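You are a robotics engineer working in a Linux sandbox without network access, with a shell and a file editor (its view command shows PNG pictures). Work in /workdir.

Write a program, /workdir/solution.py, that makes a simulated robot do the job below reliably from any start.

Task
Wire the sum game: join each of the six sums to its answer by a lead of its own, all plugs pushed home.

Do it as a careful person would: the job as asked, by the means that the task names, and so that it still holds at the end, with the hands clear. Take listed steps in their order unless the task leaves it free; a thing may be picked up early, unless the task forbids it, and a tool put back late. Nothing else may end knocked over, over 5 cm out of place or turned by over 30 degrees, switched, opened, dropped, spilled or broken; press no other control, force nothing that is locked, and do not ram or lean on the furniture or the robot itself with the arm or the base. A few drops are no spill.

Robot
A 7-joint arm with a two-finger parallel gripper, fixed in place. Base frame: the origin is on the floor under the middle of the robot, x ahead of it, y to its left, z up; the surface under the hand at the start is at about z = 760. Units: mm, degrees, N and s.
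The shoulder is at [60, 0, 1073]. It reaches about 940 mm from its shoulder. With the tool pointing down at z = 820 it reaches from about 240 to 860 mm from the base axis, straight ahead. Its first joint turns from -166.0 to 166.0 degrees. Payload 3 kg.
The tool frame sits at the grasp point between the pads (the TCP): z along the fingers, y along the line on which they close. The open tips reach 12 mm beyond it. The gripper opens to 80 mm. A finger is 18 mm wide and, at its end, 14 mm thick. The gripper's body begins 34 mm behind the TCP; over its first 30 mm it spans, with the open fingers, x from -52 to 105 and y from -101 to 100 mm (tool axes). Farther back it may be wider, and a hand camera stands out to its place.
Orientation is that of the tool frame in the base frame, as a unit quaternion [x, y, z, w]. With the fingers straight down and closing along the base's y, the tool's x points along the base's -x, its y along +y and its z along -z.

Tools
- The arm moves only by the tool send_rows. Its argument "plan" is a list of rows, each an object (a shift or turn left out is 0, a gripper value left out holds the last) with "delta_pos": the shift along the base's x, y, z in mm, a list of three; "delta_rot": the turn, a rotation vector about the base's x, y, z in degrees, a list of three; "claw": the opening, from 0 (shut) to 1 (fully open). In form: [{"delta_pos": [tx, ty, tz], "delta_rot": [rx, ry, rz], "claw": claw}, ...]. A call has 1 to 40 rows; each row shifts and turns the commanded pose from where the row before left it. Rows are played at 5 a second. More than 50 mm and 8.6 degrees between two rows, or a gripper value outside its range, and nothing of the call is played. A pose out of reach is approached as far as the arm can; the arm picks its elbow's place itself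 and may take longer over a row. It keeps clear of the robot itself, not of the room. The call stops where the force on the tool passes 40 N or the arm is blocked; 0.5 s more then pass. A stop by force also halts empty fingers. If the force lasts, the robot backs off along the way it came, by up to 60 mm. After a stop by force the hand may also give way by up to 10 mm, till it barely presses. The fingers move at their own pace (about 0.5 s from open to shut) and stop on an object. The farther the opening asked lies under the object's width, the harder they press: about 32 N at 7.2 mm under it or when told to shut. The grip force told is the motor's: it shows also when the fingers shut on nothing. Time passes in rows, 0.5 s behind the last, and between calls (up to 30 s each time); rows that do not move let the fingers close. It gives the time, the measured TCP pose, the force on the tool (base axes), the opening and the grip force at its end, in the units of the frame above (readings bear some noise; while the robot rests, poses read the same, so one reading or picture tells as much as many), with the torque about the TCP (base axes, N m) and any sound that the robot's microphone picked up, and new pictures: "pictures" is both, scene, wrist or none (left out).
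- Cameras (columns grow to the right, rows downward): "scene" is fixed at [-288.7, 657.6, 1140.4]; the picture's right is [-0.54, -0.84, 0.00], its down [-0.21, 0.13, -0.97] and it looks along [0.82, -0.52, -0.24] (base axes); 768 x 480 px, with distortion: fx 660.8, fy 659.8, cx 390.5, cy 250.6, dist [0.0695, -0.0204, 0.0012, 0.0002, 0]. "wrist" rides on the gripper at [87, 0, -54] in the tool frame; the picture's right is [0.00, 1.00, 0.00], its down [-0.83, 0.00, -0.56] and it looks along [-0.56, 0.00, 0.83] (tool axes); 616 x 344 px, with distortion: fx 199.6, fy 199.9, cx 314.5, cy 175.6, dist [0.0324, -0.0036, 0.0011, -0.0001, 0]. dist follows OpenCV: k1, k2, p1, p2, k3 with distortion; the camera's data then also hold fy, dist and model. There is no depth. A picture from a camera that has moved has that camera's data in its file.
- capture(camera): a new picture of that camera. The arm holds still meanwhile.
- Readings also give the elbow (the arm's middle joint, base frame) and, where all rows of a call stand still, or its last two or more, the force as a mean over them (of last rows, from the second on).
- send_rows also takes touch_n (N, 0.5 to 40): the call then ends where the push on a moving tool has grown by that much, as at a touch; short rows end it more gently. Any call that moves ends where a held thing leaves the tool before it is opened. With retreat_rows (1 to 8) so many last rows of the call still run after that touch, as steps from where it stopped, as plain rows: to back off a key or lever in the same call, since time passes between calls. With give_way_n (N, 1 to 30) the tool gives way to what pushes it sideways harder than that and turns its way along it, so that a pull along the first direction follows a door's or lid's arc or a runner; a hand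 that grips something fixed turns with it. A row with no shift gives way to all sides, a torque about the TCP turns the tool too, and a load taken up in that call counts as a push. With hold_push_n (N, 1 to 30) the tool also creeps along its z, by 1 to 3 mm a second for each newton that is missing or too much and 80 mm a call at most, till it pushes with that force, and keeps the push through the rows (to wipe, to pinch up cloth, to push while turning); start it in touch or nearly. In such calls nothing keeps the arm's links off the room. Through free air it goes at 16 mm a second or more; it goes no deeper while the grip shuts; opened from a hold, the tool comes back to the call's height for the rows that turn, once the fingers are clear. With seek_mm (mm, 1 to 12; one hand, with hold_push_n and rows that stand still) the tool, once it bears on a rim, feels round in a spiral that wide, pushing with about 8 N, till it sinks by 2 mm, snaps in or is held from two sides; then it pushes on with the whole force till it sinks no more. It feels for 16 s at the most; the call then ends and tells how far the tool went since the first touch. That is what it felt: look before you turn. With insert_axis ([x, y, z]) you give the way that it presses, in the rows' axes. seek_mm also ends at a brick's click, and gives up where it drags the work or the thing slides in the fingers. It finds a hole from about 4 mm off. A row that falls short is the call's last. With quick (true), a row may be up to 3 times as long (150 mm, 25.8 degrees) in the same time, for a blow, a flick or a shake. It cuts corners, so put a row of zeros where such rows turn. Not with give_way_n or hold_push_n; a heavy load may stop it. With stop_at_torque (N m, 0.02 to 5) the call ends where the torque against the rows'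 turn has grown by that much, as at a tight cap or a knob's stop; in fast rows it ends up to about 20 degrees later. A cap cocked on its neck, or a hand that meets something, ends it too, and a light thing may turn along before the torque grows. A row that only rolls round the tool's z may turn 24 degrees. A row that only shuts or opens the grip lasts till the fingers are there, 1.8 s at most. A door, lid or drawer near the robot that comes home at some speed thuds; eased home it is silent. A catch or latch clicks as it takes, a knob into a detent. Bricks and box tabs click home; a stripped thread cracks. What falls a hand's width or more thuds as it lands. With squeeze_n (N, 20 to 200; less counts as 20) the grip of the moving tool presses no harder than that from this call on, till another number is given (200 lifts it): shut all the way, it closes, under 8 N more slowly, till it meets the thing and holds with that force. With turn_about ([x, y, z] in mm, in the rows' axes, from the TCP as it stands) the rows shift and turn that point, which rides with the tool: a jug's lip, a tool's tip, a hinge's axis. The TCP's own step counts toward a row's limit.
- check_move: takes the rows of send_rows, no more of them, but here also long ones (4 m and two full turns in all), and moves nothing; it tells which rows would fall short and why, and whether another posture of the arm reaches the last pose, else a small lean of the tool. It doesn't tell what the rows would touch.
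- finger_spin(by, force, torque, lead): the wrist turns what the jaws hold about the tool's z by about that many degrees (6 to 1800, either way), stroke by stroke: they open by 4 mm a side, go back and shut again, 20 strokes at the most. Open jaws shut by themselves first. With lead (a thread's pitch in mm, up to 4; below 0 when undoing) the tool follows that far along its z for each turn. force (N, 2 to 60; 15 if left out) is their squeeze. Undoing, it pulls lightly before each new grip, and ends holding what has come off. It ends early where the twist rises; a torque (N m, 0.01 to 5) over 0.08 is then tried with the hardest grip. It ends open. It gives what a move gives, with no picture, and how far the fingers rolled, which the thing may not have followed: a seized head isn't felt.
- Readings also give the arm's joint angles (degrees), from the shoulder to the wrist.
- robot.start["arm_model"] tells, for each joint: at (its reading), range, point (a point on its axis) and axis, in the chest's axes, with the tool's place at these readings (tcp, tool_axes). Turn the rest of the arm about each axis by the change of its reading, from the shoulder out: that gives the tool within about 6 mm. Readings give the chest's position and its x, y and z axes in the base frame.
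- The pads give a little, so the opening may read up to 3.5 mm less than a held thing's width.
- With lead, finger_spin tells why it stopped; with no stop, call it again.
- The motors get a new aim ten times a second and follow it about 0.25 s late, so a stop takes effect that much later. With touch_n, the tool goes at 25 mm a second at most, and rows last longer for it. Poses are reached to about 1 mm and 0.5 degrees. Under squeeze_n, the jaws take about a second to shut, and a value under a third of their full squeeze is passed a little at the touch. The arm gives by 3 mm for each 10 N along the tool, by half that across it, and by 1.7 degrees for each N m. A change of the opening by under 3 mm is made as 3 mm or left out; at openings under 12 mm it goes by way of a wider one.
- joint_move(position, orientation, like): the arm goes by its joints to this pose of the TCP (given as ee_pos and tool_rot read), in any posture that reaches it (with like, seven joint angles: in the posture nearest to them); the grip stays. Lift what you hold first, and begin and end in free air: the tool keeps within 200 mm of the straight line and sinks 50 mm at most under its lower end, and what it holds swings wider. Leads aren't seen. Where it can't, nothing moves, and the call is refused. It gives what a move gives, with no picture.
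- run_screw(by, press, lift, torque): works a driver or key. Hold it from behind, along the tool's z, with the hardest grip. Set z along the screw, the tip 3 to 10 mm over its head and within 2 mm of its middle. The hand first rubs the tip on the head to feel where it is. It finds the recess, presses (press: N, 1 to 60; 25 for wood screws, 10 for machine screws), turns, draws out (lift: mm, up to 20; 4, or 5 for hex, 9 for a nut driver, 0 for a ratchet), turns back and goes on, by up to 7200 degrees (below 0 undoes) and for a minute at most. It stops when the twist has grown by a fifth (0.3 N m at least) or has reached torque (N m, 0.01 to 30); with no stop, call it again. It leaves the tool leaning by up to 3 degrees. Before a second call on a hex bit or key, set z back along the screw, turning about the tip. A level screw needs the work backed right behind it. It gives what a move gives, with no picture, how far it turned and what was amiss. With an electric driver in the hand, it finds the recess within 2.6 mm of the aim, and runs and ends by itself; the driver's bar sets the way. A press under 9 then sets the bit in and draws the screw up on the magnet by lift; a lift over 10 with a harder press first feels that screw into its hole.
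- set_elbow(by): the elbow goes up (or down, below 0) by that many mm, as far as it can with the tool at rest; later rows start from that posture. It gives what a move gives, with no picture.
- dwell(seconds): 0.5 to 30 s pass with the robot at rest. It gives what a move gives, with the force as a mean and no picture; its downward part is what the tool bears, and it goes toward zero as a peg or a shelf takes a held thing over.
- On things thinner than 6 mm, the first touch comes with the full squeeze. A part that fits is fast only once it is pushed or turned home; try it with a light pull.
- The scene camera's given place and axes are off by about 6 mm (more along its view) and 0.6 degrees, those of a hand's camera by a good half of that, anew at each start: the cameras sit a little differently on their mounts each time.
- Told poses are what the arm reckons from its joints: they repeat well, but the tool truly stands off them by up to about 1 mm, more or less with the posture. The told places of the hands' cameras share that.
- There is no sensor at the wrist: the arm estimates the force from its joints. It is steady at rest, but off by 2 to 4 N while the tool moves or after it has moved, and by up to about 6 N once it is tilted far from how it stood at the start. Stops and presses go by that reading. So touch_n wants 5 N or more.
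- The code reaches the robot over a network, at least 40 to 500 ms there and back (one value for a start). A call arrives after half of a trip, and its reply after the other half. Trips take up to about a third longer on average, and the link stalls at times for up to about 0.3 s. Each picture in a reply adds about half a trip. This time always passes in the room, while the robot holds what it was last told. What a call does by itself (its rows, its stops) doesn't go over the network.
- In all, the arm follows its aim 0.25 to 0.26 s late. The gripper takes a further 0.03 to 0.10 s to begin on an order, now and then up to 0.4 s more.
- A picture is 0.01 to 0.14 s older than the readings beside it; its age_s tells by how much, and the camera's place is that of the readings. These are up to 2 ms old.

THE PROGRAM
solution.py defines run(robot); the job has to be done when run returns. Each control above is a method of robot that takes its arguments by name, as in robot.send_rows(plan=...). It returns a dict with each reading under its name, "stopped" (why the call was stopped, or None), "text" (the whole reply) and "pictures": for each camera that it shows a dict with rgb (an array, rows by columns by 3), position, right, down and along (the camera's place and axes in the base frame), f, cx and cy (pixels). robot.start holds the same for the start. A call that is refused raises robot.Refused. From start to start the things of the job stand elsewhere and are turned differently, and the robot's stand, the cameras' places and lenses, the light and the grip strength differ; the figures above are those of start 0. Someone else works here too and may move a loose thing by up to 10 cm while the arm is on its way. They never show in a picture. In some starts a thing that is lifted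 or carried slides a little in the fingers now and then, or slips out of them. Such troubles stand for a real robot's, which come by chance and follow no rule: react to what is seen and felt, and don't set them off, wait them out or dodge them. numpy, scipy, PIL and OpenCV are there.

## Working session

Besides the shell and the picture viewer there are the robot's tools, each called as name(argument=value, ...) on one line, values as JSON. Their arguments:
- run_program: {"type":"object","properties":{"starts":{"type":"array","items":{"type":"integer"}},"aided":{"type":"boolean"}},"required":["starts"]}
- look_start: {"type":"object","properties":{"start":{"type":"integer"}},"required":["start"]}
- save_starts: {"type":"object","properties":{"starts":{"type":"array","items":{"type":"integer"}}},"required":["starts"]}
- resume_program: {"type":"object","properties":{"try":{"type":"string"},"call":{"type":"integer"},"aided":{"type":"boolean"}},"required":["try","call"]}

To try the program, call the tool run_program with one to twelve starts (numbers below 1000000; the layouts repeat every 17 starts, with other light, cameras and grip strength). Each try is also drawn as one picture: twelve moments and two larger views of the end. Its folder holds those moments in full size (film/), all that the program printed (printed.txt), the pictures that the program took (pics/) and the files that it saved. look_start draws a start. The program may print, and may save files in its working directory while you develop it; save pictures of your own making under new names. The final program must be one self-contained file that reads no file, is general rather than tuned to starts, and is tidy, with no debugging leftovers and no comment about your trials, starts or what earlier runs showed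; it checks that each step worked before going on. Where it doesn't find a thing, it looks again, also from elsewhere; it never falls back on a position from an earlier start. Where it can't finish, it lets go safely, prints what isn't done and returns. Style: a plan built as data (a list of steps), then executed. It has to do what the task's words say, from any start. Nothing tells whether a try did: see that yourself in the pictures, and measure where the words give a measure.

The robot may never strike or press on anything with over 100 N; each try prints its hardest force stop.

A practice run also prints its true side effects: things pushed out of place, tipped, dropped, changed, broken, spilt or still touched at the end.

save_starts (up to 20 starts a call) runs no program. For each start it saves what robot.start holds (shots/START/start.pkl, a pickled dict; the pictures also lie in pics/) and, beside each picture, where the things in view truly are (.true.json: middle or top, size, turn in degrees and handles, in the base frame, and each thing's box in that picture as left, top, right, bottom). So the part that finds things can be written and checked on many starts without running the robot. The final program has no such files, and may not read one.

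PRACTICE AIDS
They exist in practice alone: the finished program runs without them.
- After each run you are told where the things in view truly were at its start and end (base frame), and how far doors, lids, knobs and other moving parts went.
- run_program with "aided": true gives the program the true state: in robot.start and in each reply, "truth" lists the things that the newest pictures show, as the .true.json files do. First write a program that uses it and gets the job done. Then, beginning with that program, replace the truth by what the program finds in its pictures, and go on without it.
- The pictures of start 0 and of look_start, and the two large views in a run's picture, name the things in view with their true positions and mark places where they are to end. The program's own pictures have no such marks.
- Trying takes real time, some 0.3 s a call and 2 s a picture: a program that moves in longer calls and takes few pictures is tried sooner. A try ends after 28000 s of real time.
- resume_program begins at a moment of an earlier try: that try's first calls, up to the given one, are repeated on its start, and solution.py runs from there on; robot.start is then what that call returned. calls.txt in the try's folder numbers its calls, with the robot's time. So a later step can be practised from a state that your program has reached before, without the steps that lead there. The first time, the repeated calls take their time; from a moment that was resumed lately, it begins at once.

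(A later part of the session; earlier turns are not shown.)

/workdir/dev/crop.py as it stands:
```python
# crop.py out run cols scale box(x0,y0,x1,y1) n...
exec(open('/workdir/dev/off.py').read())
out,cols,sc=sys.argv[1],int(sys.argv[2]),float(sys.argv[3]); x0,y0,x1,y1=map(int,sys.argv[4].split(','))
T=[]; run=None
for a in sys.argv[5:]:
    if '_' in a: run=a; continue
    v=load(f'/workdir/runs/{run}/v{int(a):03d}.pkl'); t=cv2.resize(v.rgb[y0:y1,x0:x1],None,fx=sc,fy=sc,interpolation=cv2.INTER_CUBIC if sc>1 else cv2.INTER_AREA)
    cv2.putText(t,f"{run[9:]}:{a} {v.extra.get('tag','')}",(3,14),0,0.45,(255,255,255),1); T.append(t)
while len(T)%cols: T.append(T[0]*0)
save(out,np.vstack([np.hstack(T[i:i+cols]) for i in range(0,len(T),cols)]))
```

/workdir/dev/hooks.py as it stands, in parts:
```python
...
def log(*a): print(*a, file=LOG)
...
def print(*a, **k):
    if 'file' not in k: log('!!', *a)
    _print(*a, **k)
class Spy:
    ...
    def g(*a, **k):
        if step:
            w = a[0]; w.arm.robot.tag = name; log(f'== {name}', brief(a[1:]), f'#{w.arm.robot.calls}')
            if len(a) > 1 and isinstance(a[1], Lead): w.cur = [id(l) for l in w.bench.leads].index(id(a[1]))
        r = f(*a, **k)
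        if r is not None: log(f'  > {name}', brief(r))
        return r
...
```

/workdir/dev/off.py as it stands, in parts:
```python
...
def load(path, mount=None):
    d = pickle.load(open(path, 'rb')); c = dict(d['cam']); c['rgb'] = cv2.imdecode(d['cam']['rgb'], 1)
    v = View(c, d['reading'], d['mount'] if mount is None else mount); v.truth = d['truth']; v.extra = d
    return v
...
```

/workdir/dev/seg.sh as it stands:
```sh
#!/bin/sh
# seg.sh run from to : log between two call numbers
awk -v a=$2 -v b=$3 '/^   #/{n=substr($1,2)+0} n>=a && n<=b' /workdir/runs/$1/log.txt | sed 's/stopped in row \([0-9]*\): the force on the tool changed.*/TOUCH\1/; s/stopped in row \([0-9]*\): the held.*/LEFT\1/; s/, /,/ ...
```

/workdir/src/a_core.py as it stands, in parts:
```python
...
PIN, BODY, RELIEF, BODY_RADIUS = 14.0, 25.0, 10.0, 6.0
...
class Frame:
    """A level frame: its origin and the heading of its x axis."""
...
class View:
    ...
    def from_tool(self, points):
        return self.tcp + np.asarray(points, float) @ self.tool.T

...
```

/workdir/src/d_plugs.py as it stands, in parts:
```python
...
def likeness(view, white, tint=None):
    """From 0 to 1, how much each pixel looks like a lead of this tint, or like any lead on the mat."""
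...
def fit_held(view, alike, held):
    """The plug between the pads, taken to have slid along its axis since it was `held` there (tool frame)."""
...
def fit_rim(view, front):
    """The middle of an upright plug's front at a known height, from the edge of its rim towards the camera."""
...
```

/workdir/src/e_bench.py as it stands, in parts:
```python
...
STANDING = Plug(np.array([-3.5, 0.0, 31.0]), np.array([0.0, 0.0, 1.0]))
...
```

View /workdir/v/a.png

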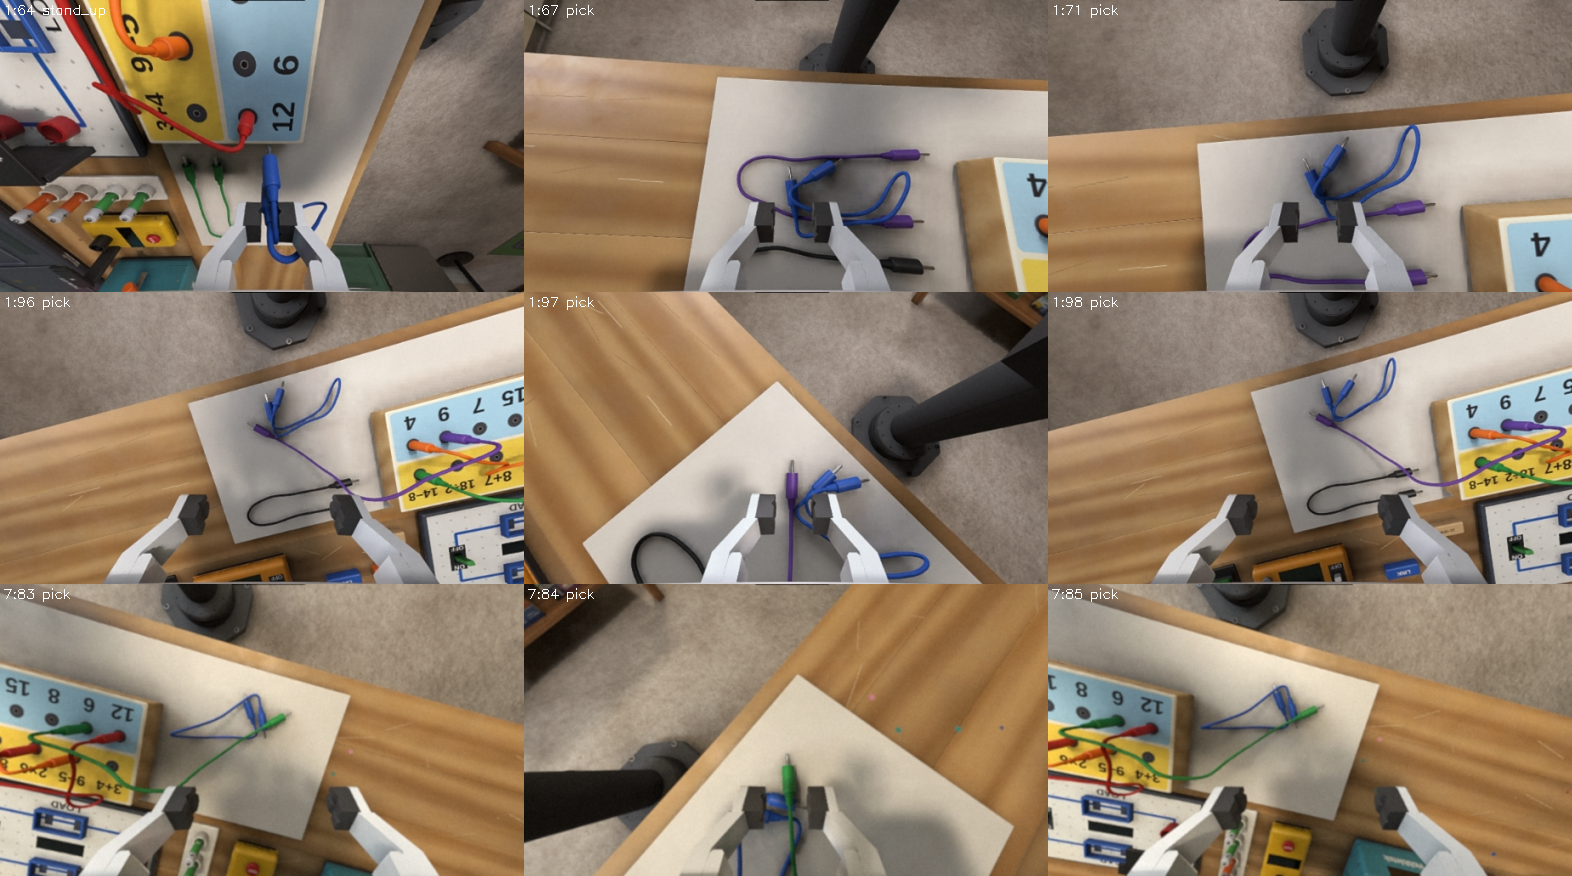

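```bash
cd /workdir && grep -h "follow_box" runs/01[2-6]*/log.txt | awk '{if ($3>2) print}' ; cat > dev/e11.py <<'EOF'
exec(open('/workdir/dev/off.py').read())
import re
rows=[]
for run in sorted(glob.glob('/workdir/runs/016_start*')):
    L=open(run+'/log.txt').read().split('\n'); pics=[]; su=None; out=[]
    for i,l in enumerate(L):
        m=re.search(r'pic v(\d+)',l)
        if m: pics.append(int(m[1]))
        if l.startswith('== lay_out'): su=pics[-1]; first=True
        if l.startswith('== insert'): sock=int(re.search(r', (\d+)\]',l)[1])
        if '> gauged' in l and first and pics[-1]>su+1:
            first=False
            a=load(f'{run}/v{su:03d}.pkl'); g=load(f'{run}/v{pics[-1]:03d}.pkl')
            st=g.extra['state']; box=Frame(*st['box']); tint=st['leads'][st['lead']][0]
            z=g.tcp[2]-box.origin[2]-PIN
            def rim(v,z):
                f=v.from_tool([-3.5,0,z]); f=fit_rim(v,f); return (f-v.tcp)@v.tool
            h=fit_held(a,likeness(a,st['white'],tint),STANDING)
            r0=rim(a,h.front[2]); cam=(a.position-a.tcp)@a.tool
            ra=cam+(r0-cam)*(z-cam[2])/(r0[2]-cam[2]); ra=rim(a,z) if 0 else ra
            m=re.search(r'Held\(\[ *(\S+) +(\S+) +(\S+) *\]',l); rg=np.array([float(m[k]) for k in (1,2,3)])
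            nxt=next((x for x in L[i:] if 'PROBES' in x or x.startswith('!!')),'')
            print(run[-7:],su,pics[-1],'s',sock,'clean',ra.round(1),f'{h.score:.2f}','socket',rg,'d',(rg-ra)[:2].round(1),nxt.strip()[2:12],nxt.split('hit')[-1][:14] if 'hit' in nxt else '')
EOF
python dev/e11.py
```

```text
  > follow_box 2.63
  > follow_box 2.08
_start0 12 14 s 12 clean [-3.4 -0.1 31.4] 0.95 socket [-3.4 -0.2 31.5] d [-0.  -0.1] PROBES 0 [  [0.1 0.2]
_start0 20 22 s 1 clean [-3.4 -0.2 31.9] 0.95 socket [-3.  -0.3 32. ] d [ 0.4 -0.1] PROBES 0 [  [ 0.1 -0.4]
_start0 28 30 s 6 clean [-3.1  0.3 31.5] 0.94 socket [-3.7 -0.1 31.5] d [-0.6 -0.4] PROBES 0 [  [0.2 0.2]
_start0 36 38 s 2 clean [-3.   0.7 31.6] 0.94 socket [-2.6 -0.1 31.6] d [ 0.4 -0.8] PROBES 1 [  [0.4 0. ]
_start0 44 46 s 0 clean [-4.6  0.2 31.4] 0.93 socket [-13.9  -0.3  31.5] d [-9.3 -0.5]  the first 
_start0 52 54 s 0 clean [-4.1  0.  31.5] 0.94 socket [-9.2  0.9 31.6] d [-5.1  0.9]  the first 
_start0 78 80 s 7 clean [-4.5 -0.2 33. ] 0.93 socket [-3.7 -0.2 33. ] d [ 0.8 -0. ] PROBES 0 [  [0.1 0. ]
_start0 89 91 s 5 clean [-5.7 -0.5 33.6] 0.93 socket [-5.7  0.3 33.7] d [-0.   0.8] PROBES 0 [  [-0.5 -0.1]
_start0 97 99 s 11 clean [-4.1 -0.1 31.5] 0.94 socket [-4.1  0.  31.5] d [-0.   0.1] PROBES 0 [  [-0.4 -0.4]
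_start0 105 107 s 4 clean [-4.7  0.1 31.7] 0.94 socket [-4.6 -0.3 31.7] d [ 0.1 -0.4] PROBES 0 [  [0.1 0.2]
_start1 12 14 s 12 clean [-3.3 -0.2 30.4] 0.93 socket [-3.2  0.3 30.4] d [0.1 0.5] PROBES 0 [  [ 0.5 -0.4]
_start1 20 22 s 1 clean [-4.6  0.  31.2] 0.93 socket [-4.5  0.3 31.1] d [0.1 0.3] PROBES 0 [  [-0.9  0.2]
_start1 28 30 s 6 clean [-2.9  0.4 30.8] 0.96 socket [-3.2  0.5 30.8] d [-0.3  0.1] PROBES 0 [  [0.9 0.3]
_start1 36 38 s 2 clean [-3.9  0.4 31.7] 0.96 socket [-3.9  0.3 31.7] d [-0.  -0.1] PROBES 0 [  [0.1 0.1]
_start1 44 46 s 0 clean [-5.2  0.3 31.2] 0.97 socket [-13.5  -0.5  31.1] d [-8.3 -0.8]  the first 
_start1 50 52 s 0 clean [-3.8  0.7 32.8] 0.84 socket [-10.9   0.7  32.8] d [-7.1  0. ]  the first 
_start1 58 60 s 0 clean [-4.4  1.  32.3] 0.89 socket [-10.8   0.6  32.2] d [-6.4 -0.4]  the first 
_start1 75 77 s 7 clean [-3.6  0.2 30.4] 0.97 socket [-3.5  0.1 30.4] d [ 0.1 -0.1] PROBES 0 [  [0.5 0.2]
_start1 83 85 s 5 clean [-4.1  0.3 31.8] 0.96 socket [-4.5  0.2 31.7] d [-0.4 -0.1] PROBES 0 [  [ 0. -0.]
_start1 91 93 s 11 clean [-5.7  0.4 33.8] 0.94 socket [-4.9  0.  33.8] d [ 0.8 -0.4] PROBES 0 [  [-0.1 -0. ]
start13 12 14 s 12 clean [-4.6 -0.6 32. ] 0.95 socket [-3.2 -0.3 32. ] d [1.4 0.3] PROBES 0 [  [-0.4 -0.1]
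start13 20 22 s 1 clean [-4.1 -0.6 31.3] 0.95 socket [-4.3 -0.5 31.3] d [-0.2  0.1] PROBES 0 [  [-0.4 -0.2]
start13 28 30 s 6 clean [-2.8 -0.1 30.6] 0.95 socket [-2.7 -0.2 30.6] d [ 0.1 -0.1] PROBES 4 [  False
start13 37 39 s 2 clean [-3.5 -0.  31.7] 0.96 socket [-3.4 -0.1 31.7] d [ 0.1 -0.1] PROBES 0 [  [ 0.4 -0.3]
start13 45 47 s 0 clean [-3.8 -0.4 31. ] 0.96 socket [-4.  -0.7 31. ] d [-0.2 -0.3] PROBES 0 [  [-0.1  0.2]
start13 53 55 s 10 clean [-5.1 -0.4 31.2] 0.96 socket [-4.6 -0.3 31.2] d [0.5 0.1] PROBES 0 [  [-0.3  0.5]
start13 61 63 s 7 clean [-2.1  0.1 33.8] 0.95 socket [-0.4 -0.6 33.8] d [ 1.7 -0.7] PROBES 1 [  [0.3 0.5]
start13 69 71 s 5 clean [-3.5  0.  31.4] 0.94 socket [-3.5 -0.1 31.4] d [ 0.  -0.1] PROBES 0 [  [0. 0.]
start13 77 79 s 11 clean [-3.2 -0.3 30.7] 0.93 socket [-2.8 -0.4 30.7] d [ 0.4 -0.1] PROBES 3 [  [1.2 0.1]
start13 85 89 s 4 clean [-4.3 -0.3 31.3] 0.94 socket [-4.2 -0.2 31.3] d [0.1 0.1] PROBES 0 [  [-0.3 -0.3]
start13 95 97 s 3 clean [-3.6 -0.5 32.5] 0.94 socket [-10.   -3.2  32.4] d [-6.4 -2.7]  the first 
_start2 12 14 s 12 clean [-3.8 -0.4 31.6] 0.95 socket [-3.8 -0.1 31.6] d [0.  0.3] PROBES 0 [  [ 0.3 -0. ]
_start2 20 22 s 1 clean [-5.1 -0.  31.3] 0.95 socket [-4.6  0.1 31.3] d [0.5 0.1] PROBES 0 [  [ 0.1 -0.2]
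_start2 28 30 s 6 clean [-3.5  0.4 31.3] 0.96 socket [-3.6  0.4 31.3] d [-0.1  0. ] PROBES 0 [  [-0.1  0. ]
_start2 36 38 s 2 clean [-4.9  0.4 34.6] 0.96 socket [-4.5  0.1 34.6] d [ 0.4 -0.3] PROBES 0 [  [-0.8  0.2]
_start2 44 46 s 0 clean [-3.6  0.3 31.2] 0.95 socket [-13.5  -0.2  31.3] d [-9.9 -0.5]  the first 
_start2 50 52 s 0 clean [-3.8 -0.6 33.2] 0.84 socket [-11.    0.9  33.2] d [-7.2  1.5]  the first 
_start2 56 58 s 0 clean [-2.3  0.2 33.6] 0.95 socket [-10.4   1.4  33.6] d [-8.1  1.2]  the first 
_start2 62 64 s 10 clean [-3.9  0.4 31.2] 0.96 socket [-3.5  0.2 31.2] d [ 0.4 -0.2] PROBES 0 [  [-0.1  0.4]
_start2 70 72 s 7 clean [-4.2 -0.  32.8] 0.95 socket [-4.1  0.1 32.8] d [0.1 0.1] PROBES 0 [  [ 0.4 -0. ]
_start2 78 80 s 5 clean [-5.   0.4 32.3] 0.95 socket [-4.9  0.4 32.3] d [0.1 0. ] PROBES 0 [  [-0.   0.3]
_start2 86 88 s 11 clean [-4.   0.3 31.3] 0.94 socket [-3.1  0.1 31.3] d [ 0.9 -0.2] PROBES 0 [  [ 0.5 -0.2]
_start2 94 96 s 4 clean [-4.5  0.2 32.1] 0.94 socket [-4.2  0.1 32.1] d [ 0.3 -0.1] PROBES 0 [  [-0.6  0.1]
_start2 105 107 s 4 clean [-4.9  0.3 32.2] 0.94 socket [-4.3  0.1 32.2] d [ 0.6 -0.2] PROBES 0 [  [-0.1 -0.3]
_start2 114 116 s 3 clean [-4.4  0.2 33.4] 0.95 socket [-12.8  -4.6  33.5] d [-8.4 -4.8]  the first 
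_start5 12 14 s 12 clean [-3.8 -0.2 31.4] 0.96 socket [-3.6  0.  31.4] d [0.2 0.2] PROBES 0 [  [0.7 0. ]
_start5 20 22 s 1 clean [-4.3 -0.  32. ] 0.96 socket [-3.7 -0.2 32. ] d [ 0.6 -0.2] PROBES 0 [  [ 0.4 -0.2]
_start5 28 30 s 6 clean [-3.9  0.3 32. ] 0.95 socket [-4.   0.4 32. ] d [-0.1  0.1] PROBES 0 [  [-0.5 -0.1]
_start5 36 38 s 2 clean [-4.1  0.3 34. ] 0.95 socket [-4.5  0.5 34. ] d [-0.4  0.2] PROBES 0 [  [-0.2 -0. ]
_start5 44 46 s 0 clean [-4.  -0.1 33.6] 0.95 socket [-14.9  -0.8  33.6] d [-10.9  -0.7]  the first 
_start5 50 52 s 0 clean [-2.   0.  33.8] 0.85 socket [-9.   2.  33.8] d [-7.  2.]  the first 
_start5 57 59 s 0 clean [-3.2  0.2 31.9] 0.95 socket [-7.8  0.6 31.9] d [-4.6  0.4] PROBES 4 [  False
_start5 64 66 s 10 clean [-2.3 -0.1 32.3] 0.91 socket [-2.5  0.4 32.3] d [-0.2  0.5] PROBES 0 [  [-0.1  0.3]
_start5 74 76 s 7 clean [-4.4 -0.2 32.3] 0.93 socket [-4.7  0.  32.3] d [-0.3  0.2] PROBES 0 [  [-0.2  0.2]
_start5 82 84 s 5 clean [-4.5  0.1 33.1] 0.94 socket [-4.2  0.  33.1] d [ 0.3 -0.1] PROBES 0 [  [ 0.8 -0.1]
_start5 90 92 s 11 clean [-4.4  0.1 31.7] 0.95 socket [-4.3 -0.7 31.7] d [ 0.1 -0.8] PROBES 1 [  [-0.1  0.3]
_start5 98 105 s 4 clean [-4.9  0.1 32. ] 0.95 socket [-4.6 -0.1 32. ] d [ 0.3 -0.2] PROBES 0 [  [-0.3 -0. ]
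_start5 112 114 s 3 clean [-3.4 -0.7 35.2] 0.93 socket [-4.2 -0.5 35.2] d [-0.8  0.2] PROBES 0 [  [ 0.1 -0.3]
_start5 125 127 s 3 clean [-3.8  0.1 30.3] 0.91 socket [-3.5 -0.6 30.3] d [ 0.3 -0.7] PROBES 0 [  [0.8 0.5]
_start5 137 139 s 9 clean [-3.4  0.3 32.1] 0.94 socket [-3.8  0.1 32.1] d [-0.4 -0.2] PROBES 0 [  [-0.4 -0.1]
_start7 12 14 s 12 clean [-3.7 -0.4 31.1] 0.95 socket [-4.1 -0.1 31. ] d [-0.4  0.3] PROBES 0 [  [ 0.5 -0. ]
_start7 20 22 s 1 clean [-3.7 -0.5 31.4] 0.94 socket [-3.6 -0.1 31.4] d [0.1 0.4] PROBES 0 [  [-0.5 -0.1]
_start7 28 30 s 6 clean [-3.7  0.7 31.2] 0.94 socket [-4.5  0.2 31.2] d [-0.8 -0.5] PROBES 0 [  [ 0.2 -0.3]
_start7 36 38 s 2 clean [-3.5  0.4 31.5] 0.95 socket [-3.9  0.1 31.5] d [-0.4 -0.3] PROBES 0 [  [-0.4  0.2]
_start7 44 46 s 0 clean [-3.2  0.3 31.3] 0.94 socket [-13.8  -0.7  31.3] d [-10.6  -1. ]  the first 
_start7 52 54 s 0 clean [-4.8  0.8 31.1] 0.94 socket [-9.4  1.  31. ] d [-4.6  0.2]  the first 
_start7 78 80 s 7 clean [-4.5  0.2 32.6] 0.95 socket [-4.4 -0.3 32.6] d [ 0.1 -0.5] PROBES 0 [  [0.3 0.3]
_start7 88 90 s 5 clean [-4.4  1.1 32. ] 0.93 socket [-5.6  0.2 31.9] d [-1.2 -0.9] PROBES 4 [  False
_start7 97 99 s 5 clean [-3.7  0.6 31.4] 0.93 socket [-4.4 -0.  31.4] d [-0.7 -0.6] PROBES 0 [  [-1.   0.2]
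_start7 105 107 s 11 clean [-3.8  0.  31.2] 0.95 socket [-3.7 -0.4 31.2] d [ 0.1 -0.4] PROBES 0 [  [-0.2 -0.3]
_start7 113 115 s 4 clean [-4.6 -0.1 31.7] 0.94 socket [-4.4  0.2 31.7] d [0.2 0.3] PROBES 0 [  [-0.  -0.3]
_start7 121 123 s 3 clean [-3.7 -0.2 31.2] 0.94 socket [-11.9  -6.7  31.2] d [-8.2 -6.5]  the first 
```

```bash
cd /workdir && dev/seg.sh 016_start7 532 660 120 | grep -v "dz-1.0\|dz0\.[0-3] \|dz-0\.[0-3] \|dz4.5" | sed 's/ n[0-9]* / /' | head -90; python dev/crop.py a 3 1.6 160,110,470,300 016_start7 89 90 91 92 93 99
```

```text
 #532 pic v088 green plug [-4.4 0.2 21.8] tilt 4
 > fit_held Held([-3.5 0.5 30.2] a-0.0 s0.93)
== lay_out [Lead4[-0.7 -0.5],5] #532
== insert [Lead4[-0.7 -0.5],5] #532
 #533 dz-12.9 p[407.7,442.8,867.4] F[-0.7,0.4,0.8] w10.6 
 #535 pic v089 green plug [-4.9 0.2 21.3] tilt 4
 > fit_held Held([-3.5 0.9 29.3] a-0.0 s0.92)
 > follow_box 0.70
 #536 dz-12.3 p[409.5,443.9,855.1] F[-2.6,0.1,2.1] w10.6 
 #537 dz-3.0 p[409.4,443.7,852.6] F[-2.7,-0.1,1.8] w10.6 
 #542 pic v090 green plug [-4.8 0.4 21.8] tilt 5
 #543 dz3.7 p[409.3,443.8,852.8] F[-2.6,0.0,0.6] w10.6 
 > gauged Held([-5.6 0.2 31.9] a-5.0 s0.00)
 #545 dz-4.5 p[401.9,431.4,850.9] F[-2.2,-1.1,4.4] w10.6 
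 #550 dz-4.5 p[401.0,432.3,850.6] F[-2.3,-1.6,4.3] w10.6 
 #555 dz-4.5 p[402.0,430.4,850.6] F[-1.9,-1.0,4.8] w10.6 
 #559 dz-4.5 p[401.1,431.3,850.7] F[-2.9,-1.9,4.8] w10.6 
 > PROBES 4 [[0.3,0.3],[-1.0,0.3],[1.1,-0.2],[-0.2,-0.3]] hit False
 #561 dz5.0 p[411.2,440.9,858.2] F[-1.6,-0.3,-1.9] w10.6 
 #562 dz-3.0 p[411.2,440.9,855.5] F[-1.6,0.4,-0.8] w10.6 
 #570 pic v091 green plug [-5.4 0.5 21.7] tilt 5
 #571 dz3.7 p[410.8,440.6,852.8] F[-1.3,0.4,-0.7] w10.6 
 > gauged Held([-5.3 -0. 31.8] a-4.4 s0.00)
 #575 dz-4.5 p[400.0,432.5,849.7] F[-1.8,1.5,2.4] w10.6 
 #578 dz-4.5 p[403.1,431.7,850.7] F[-4.0,-1.1,5.6] w10.6 
 #581 dz-4.5 p[401.1,431.2,850.6] F[-2.7,-1.8,5.8] w10.6 
 #586 dz-4.5 p[402.3,429.4,850.6] F[-3.1,-1.8,6.1] w10.6 
 > PROBES 8 [[0.3,0.3],[-1.0,0.3],[1.1,-0.2],[-0.2,-0.3],[-1.6,-0.1],[1.2,1.4],[0.2,-0.4],[2.3,-0.8]] hit False
 #588 dz4.9 p[410.3,441.1,857.5] F[-2.0,-0.9,-0.3] w10.6 
 #589 dz-3.0 p[411.0,441.2,855.1] F[-1.4,0.4,-0.4] w10.6 
 #597 pic v092 green plug [-4.9 0.8 21.5] tilt 5
 #598 dz3.9 p[410.7,441.0,852.4] F[-1.2,0.2,-1.2] w10.6 
 > gauged Held([-5.4 0.3 31.6] a-4.5 s0.00)
 #600 dz-4.5 p[402.7,433.0,850.6] F[-1.7,-1.3,6.0] w10.6 
 #605 dz-4.5 p[399.9,432.3,849.7] F[-1.0,2.0,3.4] w10.6 
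 #610 dz-4.5 p[400.5,430.3,850.5] F[-2.4,-2.3,4.5] w10.6 
 #615 dz-4.5 p[403.4,430.4,850.7] F[-3.1,-0.2,6.7] w10.6 
 > PROBES 12 [[0.3,0.3],[-1.0,0.3],[1.1,-0.2],[-0.2,-0.3],[-1.6,-0.1],[1.2,1.4],[0.2,-0.4],[2.3,-0.8],[-0.1,1.7],[-1.7,-
 #617 dz5.0 p[410.6,439.9,857.4] F[-1.6,-1.0,0.1] w10.6 
 #618 dz-3.0 p[410.6,440.0,854.9] F[-0.5,-1.0,1.4] w10.6 
 #626 pic v093 green plug [-5.3 -0.1 21.4] tilt 4
 #627 dz4.0 p[410.3,440.1,852.3] F[-0.8,-0.6,-0.6] w10.6 
 > gauged Held([-5.6 0.1 31.5] a-5.0 s0.00)
 #631 dz-4.5 p[401.4,434.2,850.4] F[-3.2,-2.1,6.1] w10.6 
 #636 dz-4.5 p[399.9,433.5,848.4] F[-2.1,-1.3,3.1] w10.6 
 > PROBES 13 [[0.3,0.3],[-1.0,0.3],[1.1,-0.2],[-0.2,-0.3],[-1.6,-0.1],[1.2,1.4],[0.2,-0.4],[2.3,-0.8],[-0.1,1.7],[-1.7,-
 #637 dz-0.5 p[398.5,435.5,848.4] F[0.8,-3.4,3.6] w10.6 
 #638 dz-3.5 p[397.0,436.1,847.0] F[-0.8,-1.0,9.2] w10.6 
 #639 dz-2.7 p[397.6,436.0,846.0] F[-1.7,-1.8,12.8] w10.6 
 #640 dz-1.2 p[397.2,436.2,845.8] F[-1.3,-1.8,15.6] w10.6 
 #641 dz5.6 p[397.1,436.7,846.5] F[-3.2,-1.2,4.1] w10.6 
 > PUSH 12.0 4.0
 #642 dz-3.0 p[398.0,436.0,845.9] F[-4.4,-2.7,8.7] w10.6 
 #643 dz3.1 p[398.0,435.9,846.5] F[-3.0,-1.0,3.1] w10.6 
 #644 dz-3.5 p[397.8,435.7,846.3] F[-2.3,0.0,9.4] w10.6 
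 #645 dz-2.4 p[397.5,436.2,845.3] F[-2.7,-1.0,13.1] w10.6 
 #646 dz-0.8 p[397.5,436.2,845.3] F[-2.8,-1.4,14.5] w10.6 
 #647 dz6.1 p[398.0,436.1,846.3] F[-2.5,-0.9,2.5] w10.6 
 > PUSH 12.0 3.5
 #648 dz-3.0 p[397.9,436.5,845.3] F[-3.3,0.4,7.5] w10.6 
 #649 dz3.0 p[397.8,436.7,846.2] F[-3.1,0.4,2.6] w10.6 
 #650 dz-3.5 p[397.6,436.5,846.2] F[-1.9,1.7,8.1] w10.6 
 #651 dz-2.7 p[397.6,436.1,844.9] F[-2.9,0.3,14.1] w10.6 
 #652 dz5.8 p[397.8,436.2,844.9] F[-2.8,0.7,2.9] w10.6 
 > PUSH 12.0 3.1
 #653 dz8.6 p[397.5,435.9,852.9] F[-2.3,1.0,-1.5] w10.6 
 > seat False
!! the second plug for 14-8=6: the pin does not find the hole
 #654 dz40.0 p[397.8,435.9,893.4] F[-2.7,0.7,-1.3] w10.6 
== put_down [Lead4[-0.7 -0.5],5] #654
 > free_spot Plug([-36.4 330.7] z-29.5 h135 s0.00)
 #655 dz-79.1 p[60.6,713.5,814.5] F[-1.8,-2.0,0.4] w10.6 
 #656 dz-30.0 p[62.0,714.1,792.0] F[-1.6,-0.9,-0.1] w10.6 to7 TOUCH9
 #658 dz50.0 p[60.9,713.7,842.7] F[-1.7,-0.9,-2.5] w23.7 
== pick [Lead4[-0.7 -0.5]] #658
 #659 dz116.1 p[38.0,722.0,958.4] F[-1.2,-1.6,-1.1] w80.0 
```

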